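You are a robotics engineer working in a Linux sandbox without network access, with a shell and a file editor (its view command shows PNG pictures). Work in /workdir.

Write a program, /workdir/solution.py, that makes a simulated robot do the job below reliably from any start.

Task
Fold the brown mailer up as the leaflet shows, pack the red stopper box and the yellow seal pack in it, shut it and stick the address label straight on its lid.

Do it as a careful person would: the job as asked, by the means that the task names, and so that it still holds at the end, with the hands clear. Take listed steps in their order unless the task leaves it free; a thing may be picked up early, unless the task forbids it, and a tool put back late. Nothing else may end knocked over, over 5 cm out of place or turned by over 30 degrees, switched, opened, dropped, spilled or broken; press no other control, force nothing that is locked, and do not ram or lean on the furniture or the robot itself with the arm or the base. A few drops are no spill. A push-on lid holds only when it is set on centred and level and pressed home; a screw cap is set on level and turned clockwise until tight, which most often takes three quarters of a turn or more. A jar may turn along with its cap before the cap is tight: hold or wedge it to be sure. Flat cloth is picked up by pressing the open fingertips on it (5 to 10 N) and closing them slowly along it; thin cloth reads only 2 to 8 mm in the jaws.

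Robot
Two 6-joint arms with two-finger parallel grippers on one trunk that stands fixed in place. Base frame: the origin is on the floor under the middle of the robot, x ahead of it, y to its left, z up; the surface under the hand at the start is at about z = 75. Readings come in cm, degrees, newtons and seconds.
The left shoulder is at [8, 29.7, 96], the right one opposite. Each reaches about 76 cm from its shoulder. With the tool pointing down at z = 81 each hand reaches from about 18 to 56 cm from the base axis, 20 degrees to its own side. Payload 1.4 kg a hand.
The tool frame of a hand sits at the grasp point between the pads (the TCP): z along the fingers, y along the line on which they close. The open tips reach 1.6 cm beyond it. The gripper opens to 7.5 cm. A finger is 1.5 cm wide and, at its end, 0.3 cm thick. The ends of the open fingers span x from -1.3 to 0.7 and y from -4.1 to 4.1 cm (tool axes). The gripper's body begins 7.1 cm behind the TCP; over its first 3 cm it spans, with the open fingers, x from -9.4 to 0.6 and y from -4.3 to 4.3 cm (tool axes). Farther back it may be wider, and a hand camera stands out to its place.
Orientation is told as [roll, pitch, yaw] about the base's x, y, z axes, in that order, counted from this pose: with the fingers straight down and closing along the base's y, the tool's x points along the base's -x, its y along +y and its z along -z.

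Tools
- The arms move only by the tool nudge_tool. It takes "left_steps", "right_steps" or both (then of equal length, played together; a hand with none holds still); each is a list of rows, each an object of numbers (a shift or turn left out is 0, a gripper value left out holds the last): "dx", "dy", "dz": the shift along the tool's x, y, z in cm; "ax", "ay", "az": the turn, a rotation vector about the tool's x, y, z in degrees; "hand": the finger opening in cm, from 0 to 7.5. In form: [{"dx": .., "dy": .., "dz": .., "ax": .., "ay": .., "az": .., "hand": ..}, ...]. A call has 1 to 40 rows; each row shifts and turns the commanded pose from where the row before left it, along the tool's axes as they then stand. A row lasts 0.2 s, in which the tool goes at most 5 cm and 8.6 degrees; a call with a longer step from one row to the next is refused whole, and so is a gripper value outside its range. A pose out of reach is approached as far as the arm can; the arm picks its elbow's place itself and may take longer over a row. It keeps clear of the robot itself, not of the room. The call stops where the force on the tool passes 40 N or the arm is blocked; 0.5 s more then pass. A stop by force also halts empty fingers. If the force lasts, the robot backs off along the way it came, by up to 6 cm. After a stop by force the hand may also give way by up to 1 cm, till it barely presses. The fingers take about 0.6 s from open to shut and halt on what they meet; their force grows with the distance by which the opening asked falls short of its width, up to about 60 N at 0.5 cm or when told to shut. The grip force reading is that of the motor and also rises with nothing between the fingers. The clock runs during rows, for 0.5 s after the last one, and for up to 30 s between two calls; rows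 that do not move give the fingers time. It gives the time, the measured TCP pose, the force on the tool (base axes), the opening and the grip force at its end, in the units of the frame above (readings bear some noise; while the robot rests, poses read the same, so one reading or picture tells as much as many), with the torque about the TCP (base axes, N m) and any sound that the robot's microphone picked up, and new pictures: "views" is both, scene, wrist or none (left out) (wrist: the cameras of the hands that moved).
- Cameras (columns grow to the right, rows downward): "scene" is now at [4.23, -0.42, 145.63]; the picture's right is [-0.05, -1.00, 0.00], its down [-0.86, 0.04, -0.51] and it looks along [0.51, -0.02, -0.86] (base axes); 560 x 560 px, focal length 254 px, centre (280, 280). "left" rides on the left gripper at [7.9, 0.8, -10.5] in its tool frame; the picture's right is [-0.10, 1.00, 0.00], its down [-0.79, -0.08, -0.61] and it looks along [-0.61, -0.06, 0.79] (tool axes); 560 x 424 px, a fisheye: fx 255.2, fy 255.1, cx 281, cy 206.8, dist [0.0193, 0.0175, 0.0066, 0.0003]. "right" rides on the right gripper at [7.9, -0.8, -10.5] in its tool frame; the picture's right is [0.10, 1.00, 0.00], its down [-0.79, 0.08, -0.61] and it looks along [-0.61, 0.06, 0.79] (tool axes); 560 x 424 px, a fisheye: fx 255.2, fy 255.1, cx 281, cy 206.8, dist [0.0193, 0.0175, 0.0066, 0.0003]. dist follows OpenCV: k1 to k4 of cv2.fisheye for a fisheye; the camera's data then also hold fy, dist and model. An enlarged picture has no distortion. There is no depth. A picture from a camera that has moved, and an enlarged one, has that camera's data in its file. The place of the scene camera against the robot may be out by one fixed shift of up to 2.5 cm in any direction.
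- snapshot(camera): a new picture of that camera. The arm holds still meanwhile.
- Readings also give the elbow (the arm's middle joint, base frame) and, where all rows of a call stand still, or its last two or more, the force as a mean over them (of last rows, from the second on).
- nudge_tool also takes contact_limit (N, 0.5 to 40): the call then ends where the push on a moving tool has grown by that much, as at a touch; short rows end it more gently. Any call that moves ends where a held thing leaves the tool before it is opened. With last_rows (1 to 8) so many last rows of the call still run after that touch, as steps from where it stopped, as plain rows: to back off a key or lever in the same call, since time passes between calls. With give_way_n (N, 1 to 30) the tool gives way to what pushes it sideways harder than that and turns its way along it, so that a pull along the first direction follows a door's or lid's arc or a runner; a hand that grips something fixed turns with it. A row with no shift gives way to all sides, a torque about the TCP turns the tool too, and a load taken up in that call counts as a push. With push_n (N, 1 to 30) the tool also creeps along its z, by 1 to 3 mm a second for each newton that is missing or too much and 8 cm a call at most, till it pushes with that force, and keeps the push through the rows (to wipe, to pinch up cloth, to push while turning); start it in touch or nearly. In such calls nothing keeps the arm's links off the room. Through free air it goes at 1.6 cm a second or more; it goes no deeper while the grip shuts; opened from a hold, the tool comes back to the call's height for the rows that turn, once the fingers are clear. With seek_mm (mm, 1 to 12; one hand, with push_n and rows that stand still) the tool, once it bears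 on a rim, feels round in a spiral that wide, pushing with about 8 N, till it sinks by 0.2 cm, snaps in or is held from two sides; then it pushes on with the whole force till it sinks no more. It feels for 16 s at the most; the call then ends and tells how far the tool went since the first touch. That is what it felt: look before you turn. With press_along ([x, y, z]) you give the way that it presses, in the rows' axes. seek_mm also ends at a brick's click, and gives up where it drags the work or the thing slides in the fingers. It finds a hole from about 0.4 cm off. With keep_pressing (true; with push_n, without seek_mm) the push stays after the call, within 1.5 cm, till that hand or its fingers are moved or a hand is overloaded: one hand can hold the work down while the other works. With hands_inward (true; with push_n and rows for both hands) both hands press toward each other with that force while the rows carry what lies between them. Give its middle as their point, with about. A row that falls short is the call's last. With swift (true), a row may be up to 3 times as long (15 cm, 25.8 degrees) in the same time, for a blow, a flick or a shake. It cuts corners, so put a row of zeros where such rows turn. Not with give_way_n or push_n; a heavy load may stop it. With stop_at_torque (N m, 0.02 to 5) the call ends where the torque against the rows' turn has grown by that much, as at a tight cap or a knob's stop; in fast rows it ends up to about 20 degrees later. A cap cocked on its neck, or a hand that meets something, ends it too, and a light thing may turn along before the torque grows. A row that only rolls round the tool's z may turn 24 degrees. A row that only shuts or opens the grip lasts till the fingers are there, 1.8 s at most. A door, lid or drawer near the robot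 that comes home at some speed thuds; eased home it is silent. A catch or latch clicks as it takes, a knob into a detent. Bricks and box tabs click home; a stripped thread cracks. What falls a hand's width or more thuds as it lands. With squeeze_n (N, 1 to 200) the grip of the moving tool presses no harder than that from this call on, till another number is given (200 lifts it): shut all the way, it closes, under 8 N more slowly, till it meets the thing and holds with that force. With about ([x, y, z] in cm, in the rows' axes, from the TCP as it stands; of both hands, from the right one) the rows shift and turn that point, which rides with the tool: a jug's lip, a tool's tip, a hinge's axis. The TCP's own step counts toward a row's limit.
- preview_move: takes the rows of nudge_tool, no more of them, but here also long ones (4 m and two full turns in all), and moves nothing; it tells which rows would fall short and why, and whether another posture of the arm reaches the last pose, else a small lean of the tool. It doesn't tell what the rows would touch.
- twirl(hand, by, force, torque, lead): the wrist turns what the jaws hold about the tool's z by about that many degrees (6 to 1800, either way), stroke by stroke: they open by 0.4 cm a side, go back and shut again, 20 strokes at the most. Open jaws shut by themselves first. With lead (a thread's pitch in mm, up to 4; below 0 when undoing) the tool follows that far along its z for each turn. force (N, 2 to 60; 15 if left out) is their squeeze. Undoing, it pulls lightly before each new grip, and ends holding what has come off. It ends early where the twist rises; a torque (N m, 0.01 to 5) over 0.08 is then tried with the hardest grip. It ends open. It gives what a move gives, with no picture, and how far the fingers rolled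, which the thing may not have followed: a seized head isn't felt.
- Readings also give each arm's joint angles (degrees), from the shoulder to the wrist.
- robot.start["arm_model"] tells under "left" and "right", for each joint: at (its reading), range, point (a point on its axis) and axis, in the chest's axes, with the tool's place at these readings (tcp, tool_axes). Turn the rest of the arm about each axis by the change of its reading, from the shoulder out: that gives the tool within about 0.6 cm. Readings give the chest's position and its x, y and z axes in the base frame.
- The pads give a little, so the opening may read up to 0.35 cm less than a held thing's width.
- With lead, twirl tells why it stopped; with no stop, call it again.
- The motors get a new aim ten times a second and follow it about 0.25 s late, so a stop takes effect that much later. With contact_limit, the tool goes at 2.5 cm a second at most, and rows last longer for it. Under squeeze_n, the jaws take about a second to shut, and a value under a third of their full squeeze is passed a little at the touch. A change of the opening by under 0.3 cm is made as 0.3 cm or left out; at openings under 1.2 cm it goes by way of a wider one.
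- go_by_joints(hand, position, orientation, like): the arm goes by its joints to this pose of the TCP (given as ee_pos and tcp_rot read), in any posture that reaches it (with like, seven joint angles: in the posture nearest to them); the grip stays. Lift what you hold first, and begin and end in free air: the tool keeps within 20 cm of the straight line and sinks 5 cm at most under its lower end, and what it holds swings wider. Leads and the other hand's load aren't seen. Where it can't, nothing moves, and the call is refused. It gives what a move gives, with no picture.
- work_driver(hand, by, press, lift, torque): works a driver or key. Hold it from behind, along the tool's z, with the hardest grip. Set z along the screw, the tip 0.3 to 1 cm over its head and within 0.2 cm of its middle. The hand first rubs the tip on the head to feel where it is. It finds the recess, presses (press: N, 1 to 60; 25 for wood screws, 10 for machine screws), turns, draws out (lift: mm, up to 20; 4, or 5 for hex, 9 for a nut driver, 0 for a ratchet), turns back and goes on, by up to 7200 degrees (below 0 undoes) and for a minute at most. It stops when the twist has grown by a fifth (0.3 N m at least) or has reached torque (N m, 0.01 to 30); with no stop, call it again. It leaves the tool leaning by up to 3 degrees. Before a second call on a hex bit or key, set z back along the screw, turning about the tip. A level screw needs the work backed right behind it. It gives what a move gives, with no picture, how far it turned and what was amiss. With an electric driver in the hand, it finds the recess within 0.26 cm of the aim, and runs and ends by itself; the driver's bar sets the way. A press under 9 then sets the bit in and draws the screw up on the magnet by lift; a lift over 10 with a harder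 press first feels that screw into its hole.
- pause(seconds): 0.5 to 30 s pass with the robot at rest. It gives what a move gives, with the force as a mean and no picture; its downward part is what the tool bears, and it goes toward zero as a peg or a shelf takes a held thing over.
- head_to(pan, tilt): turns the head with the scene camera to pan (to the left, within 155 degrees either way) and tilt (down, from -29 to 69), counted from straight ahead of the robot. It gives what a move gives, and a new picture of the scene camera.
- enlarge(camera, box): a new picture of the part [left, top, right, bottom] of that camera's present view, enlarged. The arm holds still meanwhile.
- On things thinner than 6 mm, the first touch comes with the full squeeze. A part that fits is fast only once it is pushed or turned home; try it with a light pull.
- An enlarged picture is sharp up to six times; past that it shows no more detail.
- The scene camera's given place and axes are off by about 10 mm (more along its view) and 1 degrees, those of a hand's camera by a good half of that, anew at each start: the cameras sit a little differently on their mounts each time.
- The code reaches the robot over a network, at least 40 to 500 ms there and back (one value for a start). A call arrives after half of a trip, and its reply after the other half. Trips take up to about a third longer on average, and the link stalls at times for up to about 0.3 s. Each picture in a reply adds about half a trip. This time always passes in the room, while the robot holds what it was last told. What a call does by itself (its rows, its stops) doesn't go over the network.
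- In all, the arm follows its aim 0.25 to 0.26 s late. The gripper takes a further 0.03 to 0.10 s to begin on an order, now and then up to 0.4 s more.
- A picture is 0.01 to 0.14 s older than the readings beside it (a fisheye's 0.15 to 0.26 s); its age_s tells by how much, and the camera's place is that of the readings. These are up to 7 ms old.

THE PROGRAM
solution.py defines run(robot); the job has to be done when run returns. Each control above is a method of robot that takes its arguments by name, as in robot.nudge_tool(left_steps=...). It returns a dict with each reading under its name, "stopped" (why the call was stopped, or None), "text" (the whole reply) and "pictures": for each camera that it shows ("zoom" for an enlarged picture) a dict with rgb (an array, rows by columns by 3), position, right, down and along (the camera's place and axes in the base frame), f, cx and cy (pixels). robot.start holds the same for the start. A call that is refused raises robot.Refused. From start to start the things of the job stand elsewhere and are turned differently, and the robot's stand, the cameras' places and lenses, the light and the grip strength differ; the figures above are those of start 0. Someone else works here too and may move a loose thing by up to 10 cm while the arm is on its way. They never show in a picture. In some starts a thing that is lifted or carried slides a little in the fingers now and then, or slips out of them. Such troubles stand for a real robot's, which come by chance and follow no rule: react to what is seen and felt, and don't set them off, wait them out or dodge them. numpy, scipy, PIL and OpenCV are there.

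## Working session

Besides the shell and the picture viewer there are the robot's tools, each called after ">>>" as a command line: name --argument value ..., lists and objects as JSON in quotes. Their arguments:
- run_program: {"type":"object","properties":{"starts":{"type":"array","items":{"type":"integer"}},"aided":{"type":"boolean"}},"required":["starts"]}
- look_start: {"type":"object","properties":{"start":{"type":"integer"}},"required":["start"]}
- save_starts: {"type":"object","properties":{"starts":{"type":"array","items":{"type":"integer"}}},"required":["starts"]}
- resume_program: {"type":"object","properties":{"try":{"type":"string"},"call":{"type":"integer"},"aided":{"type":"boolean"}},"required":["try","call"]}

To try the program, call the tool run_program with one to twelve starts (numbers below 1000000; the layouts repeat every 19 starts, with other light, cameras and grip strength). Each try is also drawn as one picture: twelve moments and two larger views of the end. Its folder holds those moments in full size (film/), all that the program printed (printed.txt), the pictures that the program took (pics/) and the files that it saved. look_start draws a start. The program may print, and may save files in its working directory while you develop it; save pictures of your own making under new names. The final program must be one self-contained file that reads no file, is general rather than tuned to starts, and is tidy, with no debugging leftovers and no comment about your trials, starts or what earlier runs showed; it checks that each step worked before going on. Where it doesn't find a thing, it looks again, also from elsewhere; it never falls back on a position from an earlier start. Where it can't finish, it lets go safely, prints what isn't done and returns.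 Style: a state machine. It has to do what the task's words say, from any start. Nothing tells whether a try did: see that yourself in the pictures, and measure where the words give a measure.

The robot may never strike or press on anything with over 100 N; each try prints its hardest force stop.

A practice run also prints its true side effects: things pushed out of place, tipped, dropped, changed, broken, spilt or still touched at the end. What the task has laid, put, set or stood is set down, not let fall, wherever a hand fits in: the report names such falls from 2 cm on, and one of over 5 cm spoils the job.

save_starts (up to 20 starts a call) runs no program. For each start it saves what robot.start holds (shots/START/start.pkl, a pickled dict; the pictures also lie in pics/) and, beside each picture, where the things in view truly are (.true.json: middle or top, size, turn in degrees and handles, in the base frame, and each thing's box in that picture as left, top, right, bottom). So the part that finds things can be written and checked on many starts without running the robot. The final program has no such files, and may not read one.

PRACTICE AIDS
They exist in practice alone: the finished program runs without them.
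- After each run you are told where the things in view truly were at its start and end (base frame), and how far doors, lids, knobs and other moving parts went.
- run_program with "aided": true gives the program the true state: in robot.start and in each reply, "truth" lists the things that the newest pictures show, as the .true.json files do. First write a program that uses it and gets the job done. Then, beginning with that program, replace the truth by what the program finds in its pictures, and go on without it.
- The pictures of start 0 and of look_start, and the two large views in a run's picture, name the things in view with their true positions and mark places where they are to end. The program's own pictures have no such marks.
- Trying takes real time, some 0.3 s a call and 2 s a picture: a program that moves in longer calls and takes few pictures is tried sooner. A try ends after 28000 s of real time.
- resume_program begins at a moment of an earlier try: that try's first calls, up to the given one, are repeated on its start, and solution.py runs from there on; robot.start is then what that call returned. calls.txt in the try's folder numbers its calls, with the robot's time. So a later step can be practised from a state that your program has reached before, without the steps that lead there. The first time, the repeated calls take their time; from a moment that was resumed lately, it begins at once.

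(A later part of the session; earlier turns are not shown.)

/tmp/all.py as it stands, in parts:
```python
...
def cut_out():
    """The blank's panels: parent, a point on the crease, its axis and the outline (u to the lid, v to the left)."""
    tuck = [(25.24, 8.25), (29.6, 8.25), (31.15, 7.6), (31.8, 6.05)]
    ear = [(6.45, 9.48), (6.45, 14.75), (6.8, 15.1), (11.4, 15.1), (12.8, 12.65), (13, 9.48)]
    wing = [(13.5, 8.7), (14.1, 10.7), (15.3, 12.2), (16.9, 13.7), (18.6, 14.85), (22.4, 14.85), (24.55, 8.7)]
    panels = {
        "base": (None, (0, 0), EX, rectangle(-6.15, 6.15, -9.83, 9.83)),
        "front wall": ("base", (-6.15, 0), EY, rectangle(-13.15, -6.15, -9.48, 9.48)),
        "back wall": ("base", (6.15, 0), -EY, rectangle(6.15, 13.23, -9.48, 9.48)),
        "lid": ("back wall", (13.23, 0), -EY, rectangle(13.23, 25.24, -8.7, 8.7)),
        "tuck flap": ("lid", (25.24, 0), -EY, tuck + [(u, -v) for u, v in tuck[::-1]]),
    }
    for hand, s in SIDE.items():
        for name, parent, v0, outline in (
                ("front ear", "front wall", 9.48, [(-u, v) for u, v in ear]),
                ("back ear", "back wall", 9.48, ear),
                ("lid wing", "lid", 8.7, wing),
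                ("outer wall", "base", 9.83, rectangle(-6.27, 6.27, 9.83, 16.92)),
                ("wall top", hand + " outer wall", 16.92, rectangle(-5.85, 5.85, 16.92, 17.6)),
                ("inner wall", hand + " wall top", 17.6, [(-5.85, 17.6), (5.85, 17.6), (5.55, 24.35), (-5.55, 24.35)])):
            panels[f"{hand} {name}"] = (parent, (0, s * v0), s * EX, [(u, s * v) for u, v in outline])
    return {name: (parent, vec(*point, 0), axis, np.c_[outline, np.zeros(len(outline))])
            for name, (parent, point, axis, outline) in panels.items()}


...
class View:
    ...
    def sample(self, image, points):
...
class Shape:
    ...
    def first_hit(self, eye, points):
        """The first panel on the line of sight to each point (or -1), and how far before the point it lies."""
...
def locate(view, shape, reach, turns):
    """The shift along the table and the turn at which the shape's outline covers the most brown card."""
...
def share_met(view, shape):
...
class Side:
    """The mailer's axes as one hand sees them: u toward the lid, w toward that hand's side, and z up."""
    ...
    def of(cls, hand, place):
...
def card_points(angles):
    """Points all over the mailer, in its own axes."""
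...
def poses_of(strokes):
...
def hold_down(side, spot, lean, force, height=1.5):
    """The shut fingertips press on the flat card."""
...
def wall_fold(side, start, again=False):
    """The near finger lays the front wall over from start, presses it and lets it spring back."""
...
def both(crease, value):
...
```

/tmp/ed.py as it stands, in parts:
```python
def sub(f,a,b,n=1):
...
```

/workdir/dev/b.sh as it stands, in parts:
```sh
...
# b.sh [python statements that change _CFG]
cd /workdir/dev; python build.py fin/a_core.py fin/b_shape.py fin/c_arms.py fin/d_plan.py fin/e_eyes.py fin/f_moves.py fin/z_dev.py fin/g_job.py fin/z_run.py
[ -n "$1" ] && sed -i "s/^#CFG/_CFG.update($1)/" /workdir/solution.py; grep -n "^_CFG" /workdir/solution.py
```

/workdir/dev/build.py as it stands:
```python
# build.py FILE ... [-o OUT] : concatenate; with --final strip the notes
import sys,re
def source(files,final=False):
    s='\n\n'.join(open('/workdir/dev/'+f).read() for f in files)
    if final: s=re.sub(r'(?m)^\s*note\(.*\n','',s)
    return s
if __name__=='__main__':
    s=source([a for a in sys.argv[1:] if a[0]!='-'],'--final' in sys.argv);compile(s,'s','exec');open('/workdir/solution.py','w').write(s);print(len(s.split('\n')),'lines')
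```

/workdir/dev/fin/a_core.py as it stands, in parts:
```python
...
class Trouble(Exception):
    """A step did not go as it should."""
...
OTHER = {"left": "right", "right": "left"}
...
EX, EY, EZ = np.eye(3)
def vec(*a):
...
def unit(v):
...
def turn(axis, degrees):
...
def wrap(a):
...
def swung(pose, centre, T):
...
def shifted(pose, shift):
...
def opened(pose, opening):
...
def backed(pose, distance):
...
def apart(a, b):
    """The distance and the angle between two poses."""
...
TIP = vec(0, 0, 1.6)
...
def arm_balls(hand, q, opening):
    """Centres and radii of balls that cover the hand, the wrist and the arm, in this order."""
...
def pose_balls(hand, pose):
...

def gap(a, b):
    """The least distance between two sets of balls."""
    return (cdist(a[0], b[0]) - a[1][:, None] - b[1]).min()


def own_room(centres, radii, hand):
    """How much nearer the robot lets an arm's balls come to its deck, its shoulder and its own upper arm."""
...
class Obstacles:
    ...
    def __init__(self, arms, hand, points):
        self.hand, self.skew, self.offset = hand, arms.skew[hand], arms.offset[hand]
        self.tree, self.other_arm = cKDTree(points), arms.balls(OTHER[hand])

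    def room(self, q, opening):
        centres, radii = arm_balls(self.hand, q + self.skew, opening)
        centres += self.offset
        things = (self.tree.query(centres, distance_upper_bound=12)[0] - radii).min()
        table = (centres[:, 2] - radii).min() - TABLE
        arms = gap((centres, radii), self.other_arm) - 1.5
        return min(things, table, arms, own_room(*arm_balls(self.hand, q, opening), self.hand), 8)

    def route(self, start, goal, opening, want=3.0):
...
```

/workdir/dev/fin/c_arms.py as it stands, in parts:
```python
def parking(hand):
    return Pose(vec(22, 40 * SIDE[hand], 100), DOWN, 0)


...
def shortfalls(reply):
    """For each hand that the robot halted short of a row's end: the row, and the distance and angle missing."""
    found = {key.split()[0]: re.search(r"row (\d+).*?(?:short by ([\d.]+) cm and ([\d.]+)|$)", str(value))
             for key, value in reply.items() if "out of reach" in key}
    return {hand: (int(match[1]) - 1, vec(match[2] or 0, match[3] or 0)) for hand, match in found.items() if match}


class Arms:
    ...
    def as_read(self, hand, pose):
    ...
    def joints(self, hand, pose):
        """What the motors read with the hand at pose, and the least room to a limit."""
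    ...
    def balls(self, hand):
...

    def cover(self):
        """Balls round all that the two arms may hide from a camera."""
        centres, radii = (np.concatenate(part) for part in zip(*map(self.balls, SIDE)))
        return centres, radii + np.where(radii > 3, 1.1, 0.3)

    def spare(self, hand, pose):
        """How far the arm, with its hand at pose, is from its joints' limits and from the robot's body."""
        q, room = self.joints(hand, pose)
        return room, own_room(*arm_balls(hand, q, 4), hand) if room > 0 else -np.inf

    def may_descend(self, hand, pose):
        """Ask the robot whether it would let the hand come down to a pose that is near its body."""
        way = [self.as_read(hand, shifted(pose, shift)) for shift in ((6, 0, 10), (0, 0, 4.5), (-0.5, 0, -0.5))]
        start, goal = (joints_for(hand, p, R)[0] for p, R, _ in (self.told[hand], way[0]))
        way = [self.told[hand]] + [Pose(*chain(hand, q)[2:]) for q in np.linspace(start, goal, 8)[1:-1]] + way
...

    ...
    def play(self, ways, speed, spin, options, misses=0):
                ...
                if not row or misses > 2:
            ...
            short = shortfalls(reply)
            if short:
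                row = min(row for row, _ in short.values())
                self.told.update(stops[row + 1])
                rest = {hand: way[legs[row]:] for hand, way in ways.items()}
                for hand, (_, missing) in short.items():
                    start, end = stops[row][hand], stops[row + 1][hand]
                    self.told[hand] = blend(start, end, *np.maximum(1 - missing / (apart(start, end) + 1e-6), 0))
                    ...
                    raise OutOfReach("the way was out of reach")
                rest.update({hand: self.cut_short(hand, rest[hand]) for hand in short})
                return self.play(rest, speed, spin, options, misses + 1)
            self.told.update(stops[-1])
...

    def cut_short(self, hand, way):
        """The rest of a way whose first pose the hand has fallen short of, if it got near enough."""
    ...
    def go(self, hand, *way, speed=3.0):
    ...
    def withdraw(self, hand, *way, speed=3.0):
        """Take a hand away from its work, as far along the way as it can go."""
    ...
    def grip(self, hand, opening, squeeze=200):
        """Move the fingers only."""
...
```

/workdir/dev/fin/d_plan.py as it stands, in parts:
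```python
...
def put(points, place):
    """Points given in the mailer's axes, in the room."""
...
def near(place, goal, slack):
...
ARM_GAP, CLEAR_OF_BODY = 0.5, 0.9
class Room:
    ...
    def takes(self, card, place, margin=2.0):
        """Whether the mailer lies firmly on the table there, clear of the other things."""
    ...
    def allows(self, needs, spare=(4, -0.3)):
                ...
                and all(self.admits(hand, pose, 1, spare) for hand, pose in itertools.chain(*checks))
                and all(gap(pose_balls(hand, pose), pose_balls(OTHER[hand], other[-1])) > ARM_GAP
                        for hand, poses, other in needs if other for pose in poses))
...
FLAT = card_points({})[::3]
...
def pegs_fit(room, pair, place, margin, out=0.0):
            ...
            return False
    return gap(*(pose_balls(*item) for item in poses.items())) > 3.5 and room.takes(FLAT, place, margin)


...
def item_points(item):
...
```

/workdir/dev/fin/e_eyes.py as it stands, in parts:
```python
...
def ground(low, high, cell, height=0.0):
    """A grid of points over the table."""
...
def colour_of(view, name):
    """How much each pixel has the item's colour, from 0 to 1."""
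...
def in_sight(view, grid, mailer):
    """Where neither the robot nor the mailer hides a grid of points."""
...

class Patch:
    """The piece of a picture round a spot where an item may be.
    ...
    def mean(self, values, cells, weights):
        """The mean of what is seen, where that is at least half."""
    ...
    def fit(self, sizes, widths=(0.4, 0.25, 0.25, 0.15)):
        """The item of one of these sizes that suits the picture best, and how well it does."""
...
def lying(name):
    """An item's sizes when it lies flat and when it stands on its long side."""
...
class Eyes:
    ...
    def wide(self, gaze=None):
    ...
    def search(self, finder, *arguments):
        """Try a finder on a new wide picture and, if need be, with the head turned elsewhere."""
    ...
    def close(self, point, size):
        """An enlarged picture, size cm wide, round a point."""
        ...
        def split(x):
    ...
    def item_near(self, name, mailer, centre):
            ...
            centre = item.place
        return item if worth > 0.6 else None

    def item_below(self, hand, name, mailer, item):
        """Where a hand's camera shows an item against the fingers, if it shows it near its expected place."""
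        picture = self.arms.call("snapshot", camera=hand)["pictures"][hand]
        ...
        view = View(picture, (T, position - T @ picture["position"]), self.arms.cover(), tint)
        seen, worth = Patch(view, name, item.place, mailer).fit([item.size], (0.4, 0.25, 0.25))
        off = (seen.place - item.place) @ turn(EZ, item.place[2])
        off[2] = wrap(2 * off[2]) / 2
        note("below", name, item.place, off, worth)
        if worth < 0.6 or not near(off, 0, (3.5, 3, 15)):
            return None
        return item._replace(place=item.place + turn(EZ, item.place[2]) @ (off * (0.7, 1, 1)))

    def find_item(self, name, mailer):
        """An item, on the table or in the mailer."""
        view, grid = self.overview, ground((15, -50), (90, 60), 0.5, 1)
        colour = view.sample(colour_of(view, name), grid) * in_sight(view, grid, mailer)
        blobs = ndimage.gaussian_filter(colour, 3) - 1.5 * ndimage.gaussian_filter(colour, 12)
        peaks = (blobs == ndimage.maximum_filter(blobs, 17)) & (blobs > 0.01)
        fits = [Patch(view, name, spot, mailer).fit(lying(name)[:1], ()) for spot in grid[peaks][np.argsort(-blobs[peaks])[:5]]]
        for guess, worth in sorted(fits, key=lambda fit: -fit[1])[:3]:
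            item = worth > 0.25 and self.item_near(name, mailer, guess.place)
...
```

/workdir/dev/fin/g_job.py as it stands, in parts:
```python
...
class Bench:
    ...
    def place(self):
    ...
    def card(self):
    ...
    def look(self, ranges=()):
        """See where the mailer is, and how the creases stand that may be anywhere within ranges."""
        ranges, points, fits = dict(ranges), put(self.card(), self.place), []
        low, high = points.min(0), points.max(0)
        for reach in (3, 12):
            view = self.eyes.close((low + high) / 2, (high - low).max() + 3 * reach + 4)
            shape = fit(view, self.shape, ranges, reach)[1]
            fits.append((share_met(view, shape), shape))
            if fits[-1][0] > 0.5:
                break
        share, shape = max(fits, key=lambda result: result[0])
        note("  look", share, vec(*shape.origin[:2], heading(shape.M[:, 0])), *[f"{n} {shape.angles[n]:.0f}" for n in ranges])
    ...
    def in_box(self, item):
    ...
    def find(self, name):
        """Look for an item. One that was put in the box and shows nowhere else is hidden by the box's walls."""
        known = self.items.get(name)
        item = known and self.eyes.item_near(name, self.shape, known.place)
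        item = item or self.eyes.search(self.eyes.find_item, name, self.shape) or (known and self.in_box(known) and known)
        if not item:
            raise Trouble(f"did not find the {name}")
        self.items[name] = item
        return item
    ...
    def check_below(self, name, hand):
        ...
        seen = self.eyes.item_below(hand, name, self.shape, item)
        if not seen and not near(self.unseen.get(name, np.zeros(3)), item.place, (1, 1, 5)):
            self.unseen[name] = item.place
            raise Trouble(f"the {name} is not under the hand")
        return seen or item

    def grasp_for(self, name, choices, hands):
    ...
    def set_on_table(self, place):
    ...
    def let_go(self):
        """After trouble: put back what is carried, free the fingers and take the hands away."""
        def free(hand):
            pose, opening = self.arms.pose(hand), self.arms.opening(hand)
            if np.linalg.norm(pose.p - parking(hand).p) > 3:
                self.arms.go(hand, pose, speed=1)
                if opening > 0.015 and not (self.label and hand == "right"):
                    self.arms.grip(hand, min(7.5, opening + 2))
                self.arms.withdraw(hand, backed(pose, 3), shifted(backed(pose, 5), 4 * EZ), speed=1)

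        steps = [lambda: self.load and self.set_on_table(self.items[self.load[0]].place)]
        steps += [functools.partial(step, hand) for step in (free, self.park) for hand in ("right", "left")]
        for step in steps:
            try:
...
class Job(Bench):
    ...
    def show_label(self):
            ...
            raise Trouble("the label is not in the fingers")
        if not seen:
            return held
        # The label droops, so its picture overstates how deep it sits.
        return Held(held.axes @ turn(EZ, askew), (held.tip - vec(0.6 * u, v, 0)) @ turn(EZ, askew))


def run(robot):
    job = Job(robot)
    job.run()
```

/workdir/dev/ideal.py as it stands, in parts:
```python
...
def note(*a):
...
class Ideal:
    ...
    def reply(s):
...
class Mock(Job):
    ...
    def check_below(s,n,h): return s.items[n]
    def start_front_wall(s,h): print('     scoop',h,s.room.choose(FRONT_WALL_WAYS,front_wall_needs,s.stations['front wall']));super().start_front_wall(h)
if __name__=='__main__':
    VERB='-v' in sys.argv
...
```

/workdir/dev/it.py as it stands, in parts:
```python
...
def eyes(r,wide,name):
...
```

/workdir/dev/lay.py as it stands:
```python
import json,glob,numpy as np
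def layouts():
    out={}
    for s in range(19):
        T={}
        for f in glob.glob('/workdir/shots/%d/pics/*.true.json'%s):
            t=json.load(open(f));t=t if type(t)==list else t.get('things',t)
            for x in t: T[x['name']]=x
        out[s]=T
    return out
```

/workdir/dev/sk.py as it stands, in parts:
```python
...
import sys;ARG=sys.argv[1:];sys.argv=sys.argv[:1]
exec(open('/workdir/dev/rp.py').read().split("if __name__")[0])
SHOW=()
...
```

View /tmp/v.png

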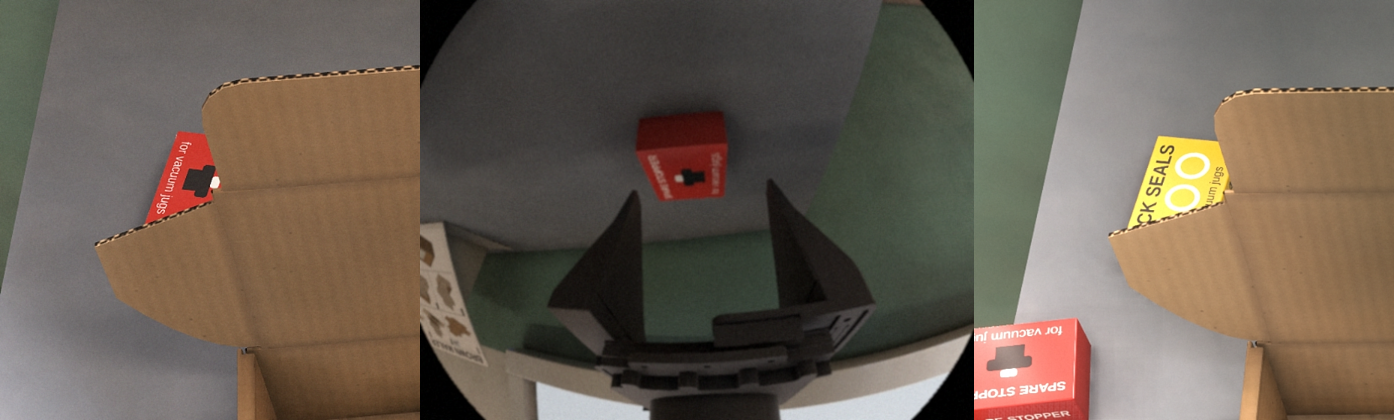

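```bash
cd /workdir/dev; cp -r fin fin_045; cat > /tmp/e1.py <<'E'
exec(open('/tmp/ed.py').read())
# arm against arm
sub('a_core.py','''def gap(a, b):
    """The least distance between two sets of balls."""
    return (cdist(a[0], b[0]) - a[1][:, None] - b[1]).min()
''','''def gaps(a, b):
    """The distances between the balls of two sets."""
    return cdist(a[0], b[0]) - a[1][:, None] - b[1]


def arm_room(a, b):
    """How much nearer the robot lets each ball of one arm come to each ball of the other."""
    room = gaps(a, b) - 1.1
    room[-13:] -= 1.3
    room[:, -13:] -= 1.3
    return room
''')
sub('a_core.py','''        self.tree, self.other_arm = cKDTree(points), arms.balls(OTHER[hand])
''','''        self.tree, self.other_arm = cKDTree(points), arms.told_balls(OTHER[hand])
''')
sub('a_core.py','''        arms = gap((centres, radii), self.other_arm) - 1.5
        return min(things, table, arms, own_room(*arm_balls(self.hand, q, opening), self.hand), 8)
''','''        as_read = arm_balls(self.hand, q, opening)
        return min(things, table, arm_room(as_read, self.other_arm).min() - 0.4, own_room(*as_read, self.hand), 8)
''')
sub('c_arms.py','''    def cover(self):''','''    def told_balls(self, hand):
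        """The arm as the robot reckons it when it keeps its arms apart."""
        return pose_balls(hand, opened(self.told[hand], self.opening(hand)))

    def cover(self):''')
sub('c_arms.py','''        return room, own_room(*arm_balls(hand, q, 4), hand) if room > 0 else -np.inf
''','''        return room, own_room(*arm_balls(hand, q, max(4, pose.opening or 0)), hand) if room > 0 else -np.inf
''')
sub('c_arms.py','''        way = [self.as_read(hand, shifted(pose, shift)) for shift in''','''        if self.opening(hand) < pose.opening - 0.5:
            self.grip(hand, pose.opening)
        way = [self.as_read(hand, shifted(pose, shift)) for shift in''')
sub('c_arms.py','''    """For each hand that the robot halted short of a row's end: the row, and the distance and angle missing."""
    found = {key.split()[0]: re.search(r"row (\\d+).*?(?:short by ([\\d.]+) cm and ([\\d.]+)|$)", str(value))
             for key, value in reply.items() if "out of reach" in key}
    return {hand: (int(match[1]) - 1, vec(match[2] or 0, match[3] or 0)) for hand, match in found.items() if match}
''','''    """For each hand that the robot halted short of a row's end: the row, the distance and angle missing, and why."""
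    found = {key.split()[0]: re.search(r"row (\\d+)(.*?)(?:short by ([\\d.]+) cm and ([\\d.]+)|$)", str(value))
             for key, value in reply.items() if "out of reach" in key}
    return {hand: Shortfall(int(match[1]) - 1, vec(match[3] or 0, match[4] or 0), match[2])
            for hand, match in found.items() if match}
''')
sub('c_arms.py','''def parking(hand):''','''Shortfall = namedtuple("Shortfall", "row missing why")


def parking(hand):''')
sub('c_arms.py','''                row = min(row for row, _ in short.values())
''','''                row = min(shortfall.row for shortfall in short.values())
''')
sub('c_arms.py','''                for hand, (_, missing) in short.items():
''','''                for hand, (_, missing, why) in short.items():
''')
sub('c_arms.py','''                rest.update({hand: self.cut_short(hand, rest[hand]) for hand in short})
''','''                if "other arm" in why and len(ways) == 1 and misses < 2:
                    self.make_way(OTHER[hand])
                else:
                    rest.update({hand: self.cut_short(hand, rest[hand]) for hand in short})
''')
sub('c_arms.py','''    def cut_short(self, hand, way):''','''    def make_way(self, hand):
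        """Lean a hand about its fingertips, away from the other arm."""
        pose, mine, other = opened(self.told[hand], None), self.told_balls(hand), self.told_balls(OTHER[hand])
        room, tip = arm_room(mine, other), pose.p + pose.R @ TIP
        i, j = np.unravel_index(room.argmin(), room.shape)
        axis = unit(np.cross(mine[0][i] - tip, mine[0][i] - other[0][j]))
        note("make way", hand, axis, room.min())
        self.play({hand: [swung(pose, tip, turn(axis, 5))]}, 1, 2, {}, misses=4)

    def cut_short(self, hand, way):''')
sub('d_plan.py','''all(gap(pose_balls(hand, pose), pose_balls(OTHER[hand], other[-1])) > ARM_GAP''','''all(gaps(pose_balls(hand, pose), pose_balls(OTHER[hand], other[-1])).min() > ARM_GAP''')
sub('d_plan.py','''    return gap(*(pose_balls(*item) for item in poses.items())) > 3.5 and room.takes(FLAT, place, margin)
''','''    balls = (arm_balls(hand, room.arms.joints(hand, pose)[0], 0) for hand, pose in poses.items())
    return arm_room(*balls).min() > 2 and room.takes(FLAT, place, margin)
''')
# letting go
sub('g_job.py','''        def free(hand):
            pose, opening = self.arms.pose(hand), self.arms.opening(hand)
            if np.linalg.norm(pose.p - parking(hand).p) > 3:
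                self.arms.go(hand, pose, speed=1)
                if opening > 0.015 and not (self.label and hand == "right"):
                    self.arms.grip(hand, min(7.5, opening + 2))
                self.arms.withdraw(hand, backed(pose, 3), shifted(backed(pose, 5), 4 * EZ), speed=1)

        steps = [lambda: self.load and self.set_on_table(self.items[self.load[0]].place)]
        steps += [functools.partial(step, hand) for step in (free, self.park) for hand in ("right", "left")]
''','''        def ease_off(hand):
            self.arms.go(hand, self.arms.pose(hand), speed=1)

        def open_up(hand):
            if self.arms.opening(hand) > 0.015 and not (self.label and hand == "right"):
                self.arms.grip(hand, min(7.5, self.arms.opening(hand) + 2))

        def back_off(hand):
            pose = self.arms.pose(hand)
            self.arms.go(hand, backed(pose, 3), shifted(backed(pose, 5), 4 * EZ), speed=1)

        busy = [hand for hand in ("right", "left") if np.linalg.norm(self.arms.pose(hand).p - parking(hand).p) > 3]
        steps = [lambda: self.load and self.set_on_table(self.items[self.load[0]].place)]
        steps += [functools.partial(step, hand) for step in (ease_off, open_up, back_off, self.park) for hand in busy]
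''')
# a lost mailer
sub('g_job.py','''        ranges, points, fits = dict(ranges), put(self.card(), self.place), []
        low, high = points.min(0), points.max(0)
        for reach in (3, 12):
            view = self.eyes.close((low + high) / 2, (high - low).max() + 3 * reach + 4)
            shape = fit(view, self.shape, ranges, reach)[1]
            fits.append((share_met(view, shape), shape))
            if fits[-1][0] > 0.5:
                break
''','''        ranges, guess, fits = dict(ranges), self.shape, []
        for attempt, reach in enumerate((3, 12, 3)):
            if attempt == 2:
                guess = locate(self.eyes.wide(), self.shape, 24, range(-180, 180, 5))[1]
            points = self.card() @ guess.M.T + guess.origin
            low, high = points.min(0), points.max(0)
            view = self.eyes.close((low + high) / 2, (high - low).max() + 3 * reach + 4)
            shape = fit(view, guess, ranges, reach)[1]
            fits.append((share_met(view, shape) - 0.1 * (attempt == 2), shape))
            if fits[-1][0] > 0.5:
                break
''')
# hidden items
sub('g_job.py','''        """Look for an item. One that was put in the box and shows nowhere else is hidden by the box's walls."""
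        known = self.items.get(name)
        item = known and self.eyes.item_near(name, self.shape, known.place)
        item = item or self.eyes.search(self.eyes.find_item, name, self.shape) or (known and self.in_box(known) and known)
        if not item:
            raise Trouble(f"did not find the {name}")
''','''        """Look for an item. One that shows nowhere, and whose last place the mailer hides, is taken to be still there."""
        known = self.items.get(name)
        item = known and self.eyes.item_near(name, self.shape, known.place)
        item = item or self.eyes.search(self.eyes.find_item, name, self.shape)
        if not item and known and (self.in_box(known) or self.eyes.hidden(known, self.shape)):
            item = known
        if not item:
            raise Trouble(f"did not find the {name}")
''')
sub('g_job.py','''        if not seen and not near(self.unseen.get(name, np.zeros(3)), item.place, (1, 1, 5)):
            self.unseen[name] = item.place
            raise Trouble(f"the {name} is not under the hand")
        return seen or item
''','''        if not seen:
            if not near(self.unseen.get(name, np.zeros(3)), item.place, (1, 1, 5)):
                self.unseen[name] = item.place
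                raise Trouble(f"the {name} is not under the hand")
            return item
        M = turn(EZ, item.place[2])
        off = (seen.place - item.place) @ M
        off[2] = wrap(2 * off[2]) / 2
        note("below", name, item.place, off)
        if seen.size != item.size or not near(off, 0, (3, 3, 12)):
            self.items[name] = seen
            raise Trouble(f"the {name} has been moved")
        # The camera looks along the item at a slant, and so judges that way least well.
        return item._replace(place=item.place + M @ (off * (0.7, 1, 1)))
''')
sub('e_eyes.py','''        return item if worth > 0.6 else None

    def item_below''','''        return item if worth > (0.78 if self.hidden(item, mailer) else 0.6) else None

    def hidden(self, item, mailer):
        """Whether the mailer hides a good part of an item from the scene camera."""
        return (mailer.first_hit(self.overview.position, item_points(item))[1] > 0).mean() > 0.2

    def item_below''')
sub('e_eyes.py','''        """Where a hand's camera shows an item against the fingers, if it shows it near its expected place."""''','''        """An item as the camera of the hand over its expected place shows it."""''')
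sub('e_eyes.py','''        seen, worth = Patch(view, name, item.place, mailer).fit([item.size], (0.4, 0.25, 0.25))
        off = (seen.place - item.place) @ turn(EZ, item.place[2])
        off[2] = wrap(2 * off[2]) / 2
        note("below", name, item.place, off, worth)
        if worth < 0.6 or not near(off, 0, (3.5, 3, 15)):
            return None
        return item._replace(place=item.place + turn(EZ, item.place[2]) @ (off * (0.7, 1, 1)))
''','''        widths = (0.4, 0.25, 0.25)
        fits = [Patch(view, name, item.place, mailer).fit([item.size], widths)]
        if fits[0][1] < 0.78:
            spots = coloured_spots(view, name, mailer, ground(item.place[:2] - 16, item.place[:2] + 16, 0.5, 1))
            fits += [Patch(view, name, spot, mailer).fit(lying(name), widths) for spot in spots[:2]]
        seen, worth = max(fits, key=lambda fit: fit[1])
        note("wrist", name, seen.place, seen.size[2], worth)
        return seen if worth > 0.6 else None
''')
sub('e_eyes.py','''        view, grid = self.overview, ground((15, -50), (90, 60), 0.5, 1)
        colour = view.sample(colour_of(view, name), grid) * in_sight(view, grid, mailer)
        blobs = ndimage.gaussian_filter(colour, 3) - 1.5 * ndimage.gaussian_filter(colour, 12)
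        peaks = (blobs == ndimage.maximum_filter(blobs, 17)) & (blobs > 0.01)
        fits = [Patch(view, name, spot, mailer).fit(lying(name)[:1], ()) for spot in grid[peaks][np.argsort(-blobs[peaks])[:5]]]
''','''        spots = coloured_spots(self.overview, name, mailer, ground((15, -50), (90, 60), 0.5, 1))
        fits = [Patch(self.overview, name, spot, mailer).fit(lying(name)[:1], ()) for spot in spots[:5]]
''')
sub('e_eyes.py','''class Patch:''','''def coloured_spots(view, name, mailer, grid):
    """Points of the grid where small blobs have an item's colour, the clearest first."""
    colour = view.sample(colour_of(view, name), grid) * in_sight(view, grid, mailer)
    blobs = ndimage.gaussian_filter(colour, 3) - 1.5 * ndimage.gaussian_filter(colour, 12)
    peaks = (blobs == ndimage.maximum_filter(blobs, 17)) & (blobs > 0.01)
    return grid[peaks][np.argsort(-blobs[peaks])]


class Patch:''')
E
python /tmp/e1.py; grep -n "gap(" fin/*.py ideal.py | cut -c1-140; grep -n "item_below\|def look\|shortfalls" ideal.py rp.py it.py
```

```text
ideal.py:49:            g=gap(*[pose_balls(h,opened(s.cmd[h],s.open[h])) for h in SIDE])
ideal.py:71:    def look(s,ranges=()):
```

```bash
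cd /workdir/dev; sed -n 20,62p ideal.py | cut -c1-230; grep -n "def check_below\|def find\|below" ideal.py | cut -c1-200
```

```text
            p,R=s.cmd[h][:2];r.update({h+'_ee_pos':p.tolist(),h+'_tcp_rot':Rotation.from_matrix(R@DOWN).as_euler('xyz',degrees=True).tolist(),h+'_opening':max(s.open[h],s.width[1] if s.width and s.width[0]==h else .22),h+'_joint a
        return r
    def preview_move(s,**k):
        (h,rr),=k.items();h=h.split('_')[0];p,R=s.cmd[h][:2]
        for w in rr: p=p+R@vec(w['dx'],w['dy'],w['dz']);R=R@from_rotvec(vec(w['ax'],w['ay'],w['az']))
        o=own_room(*pose_balls(h,Pose(p,R,4)),h);print('     preview %.1f'%o);return {'text':'fall short' if o<-.7 else 'ok'}
    def worst(s,k,v):
        fr=[f.name for f in traceback.extract_stack() if f.filename=='/tmp/all.py' and f.name not in('call','play','move','go','work','run','reach')]
        key=(k,'/'.join(fr[:3]));s.low[key]=min(s.low.get(key,99),v)
    def nudge_tool(s,left_steps=None,right_steps=None,**k):
        rows={h:r for h,r in (('left',left_steps),('right',right_steps)) if r};n=len(next(iter(rows.values())));s.t+=.2*n+.5+.3;s.calls+=1
        assert n<=40 and all(len(r)==n for r in rows.values())
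        for i in range(n):
            for h,rr in rows.items():
                w=rr[i];p,R=s.cmd[h][:2];dp=vec(*[w.get(k,0) for k in ('dx','dy','dz')]);dr=vec(*[w.get(k,0) for k in ('ax','ay','az')])
                assert np.linalg.norm(dp)<=5 and np.linalg.norm(dr)<=8.6 and 0<=w.get('hand',0)<=7.5,w
                s.cmd[h]=Pose(p+R@dp,R@from_rotvec(dr));s.open[h]=w.get('hand',s.open[h])
                q,room=joints_for(h,*s.cmd[h][:2]);b=arm_balls(h,q,s.open[h])
                if room<2: s.worst('J'+h[0],room)
                o=own_room(*b,h)
                if o<-.3: s.worst('body'+h[0],o)
                b=pose_balls(h,opened(s.job.arms.as_true(h,s.cmd[h]),s.open[h]))
                if s.job.room:
                    c=s.job.room.clearance(*b)
                    if c<.8: s.worst('fixed'+h[0],c)
                    for nm,it in s.job.items.items():
                        if not (s.job.load and s.job.load[0]==nm) and not any(f.name in('pick','set_down','set_on_table','put_in') for f in traceback.extract_stack()):
                            c=(cdist(b[0],item_points(it)).min(1)-b[1]).min()
                            if c<-.2: s.worst(nm[:3]+h[0],c)
            g=gap(*[pose_balls(h,opened(s.cmd[h],s.open[h])) for h in SIDE])
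            if g<1: s.worst('arms',g)
        return s.reply()
LAY=layouts();SKEWS=pickle.load(open('/workdir/dev/skews.pkl','rb'));ROOMS=pickle.load(open('/workdir/dev/rooms.pkl','rb'))
class Mock(Job):
    def survey(s):
        T=s.T;m=T['brown mailer'];s.room=None;s.shape=Shape(vec(*m['centre'][:2],75),turn(EZ,m['yaw']+90),{})
        s.eyes.sight=lambda *a:1
        for h in SIDE: s.sight(h)
        if SEED is None and s.k in SKEWS: s.arms.skew,s.arms.offset=SKEWS[s.k]
        if SEED is not None:
            g=np.random.default_rng([SEED,s.k])
            for h in SIDE:
                k=np.clip(g.normal(0,1,6),-2,2)*(.3,.1,.1,3.2,1.6,2);u=Pose(vec(40,30*SIDE[h],85),turn(EY,-5)@DOWN);b=bent(h,u,k)
75:    def find(s,n): s.arms.robot.t+=2;return s.items[n]
85:    def check_below(s,n,h): return s.items[n]
```

```bash
cd /workdir/dev; sed -i 's/g=gap(\*\[pose_balls(h,opened(s.cmd\[h\],s.open\[h\])) for h in SIDE\])/g=arm_room(*[pose_balls(h,opened(s.cmd[h],s.open[h])) for h in SIDE]).min()/; s/if g<1: s.worst(.arms.,g)/if g<.5: s.worst("arms",g)/; s/pose_balls(h,Pose(p,R,4))/pose_balls(h,Pose(p,R,7.5))/' ideal.py; cat > /tmp/u1.py <<'E'
import sys,glob;sys.argv=sys.argv[:1]
exec(open('/workdir/dev/rp.py').read().split("if __name__")[0])
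np.set_printoptions(suppress=True,precision=1,linewidth=200)
K=pickle.load(open('/workdir/dev/skews.pkl','rb'));print(sorted(K))
for f in sorted(glob.glob('/workdir/runs/045*/states.pkl')):
    k=int(f.split('start')[1].split('/')[0])%19;S=pickle.load(open(f,'rb'));d=S[sorted(S)[1]][1];K[k]=(d['skew'],d['offset'])
print(sorted(K));pickle.dump(K,open('/workdir/dev/skews.pkl','wb'))
class A(Arms):
    def __init__(s,k): s.skew,s.offset=K[k]
pl=vec(43.3,2,0);L,R=Side.of('left',pl),Side.of('right',pl)
fold=poses_of(wall_fold(R,36))[:-4];card=put(card_points({**both('back ear',92),'front wall':90}),pl);card=card[card[:,2]>76.5]
for spot,lean in [((3,2.5),(25,20,8)),((3,2.5),(25,26,8)),((3,2.5),(25,20,2)),((3,3),(25,24,4)),((3.5,3),(25,24,4)),((3,2.5),(35,26,4)),((3,2.5),(45,28,2))]:
    hold=poses_of(hold_down(L,spot,lean,20));out=[];J=[]
    for k in sorted(K):
        a=A(k);b=arm_balls('left',a.joints('left',hold[-1])[0],0)
        out.append(min(arm_room(b,arm_balls('right',a.joints('right',p)[0],7.5)).min() for p in fold));J.append(min(a.joints('left',p)[1] for p in hold))
    c,r=pose_balls('left',hold[-2]);print(spot,lean,np.array(out),'J %.1f'%min(J),'card %.1f'%(cdist(c,card).min(1)-r).min())
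E
python /tmp/u1.py
```

```text
[0, 1, 2, 3, 4, 5, 6, 7, 8, 9, 10, 11, 12, 13, 14, 15, 16, 17]
[0, 1, 2, 3, 4, 5, 6, 7, 8, 9, 10, 11, 12, 13, 14, 15, 16, 17, 18]
(3, 2.5) (25, 20, 8) [ 1.1  0.4  0.1  1.   2.4  1.2  0.7  2.2  1.8  0.8  1.3  0.4  0.1  1.   0.7  1.5  0.8  1.7 -0.5] J 30.3 card 0.6
(3, 2.5) (25, 26, 8) [2.3 1.9 1.7 2.1 3.5 2.6 2.1 3.5 3.1 2.2 2.5 1.8 1.5 2.3 2.  2.8 2.  2.9 1. ] J 36.2 card -0.0
(3, 2.5) (25, 20, 2) [2.  1.6 1.3 1.9 2.9 2.3 1.9 3.1 2.7 1.9 2.3 1.5 1.4 2.  1.7 2.5 1.9 2.6 0.6] J 17.5 card 1.6
(3, 3) (25, 24, 4) [3.  2.4 2.1 2.8 3.9 3.2 2.7 4.1 3.7 2.8 3.2 2.3 2.  3.  2.6 3.5 2.8 3.6 1.4] J 26.5 card 0.8
(3.5, 3) (25, 24, 4) [3.2 2.6 2.3 3.  4.  3.4 2.9 4.3 3.9 3.  3.4 2.6 2.3 3.1 2.9 3.7 3.  3.7 1.6] J 25.2 card 0.9
(3, 2.5) (35, 26, 4) [2.4 1.8 1.5 2.3 3.4 2.6 2.1 3.6 3.1 2.2 2.7 1.7 1.4 2.4 2.  2.9 2.2 3.  0.8] J 28.5 card 0.2
(3, 2.5) (45, 28, 2) [2.6 1.9 1.6 2.4 3.5 2.7 2.2 3.6 3.2 2.3 2.8 1.8 1.5 2.5 2.1 3.  2.3 3.1 0.9] J 26.8 card 0.9
```

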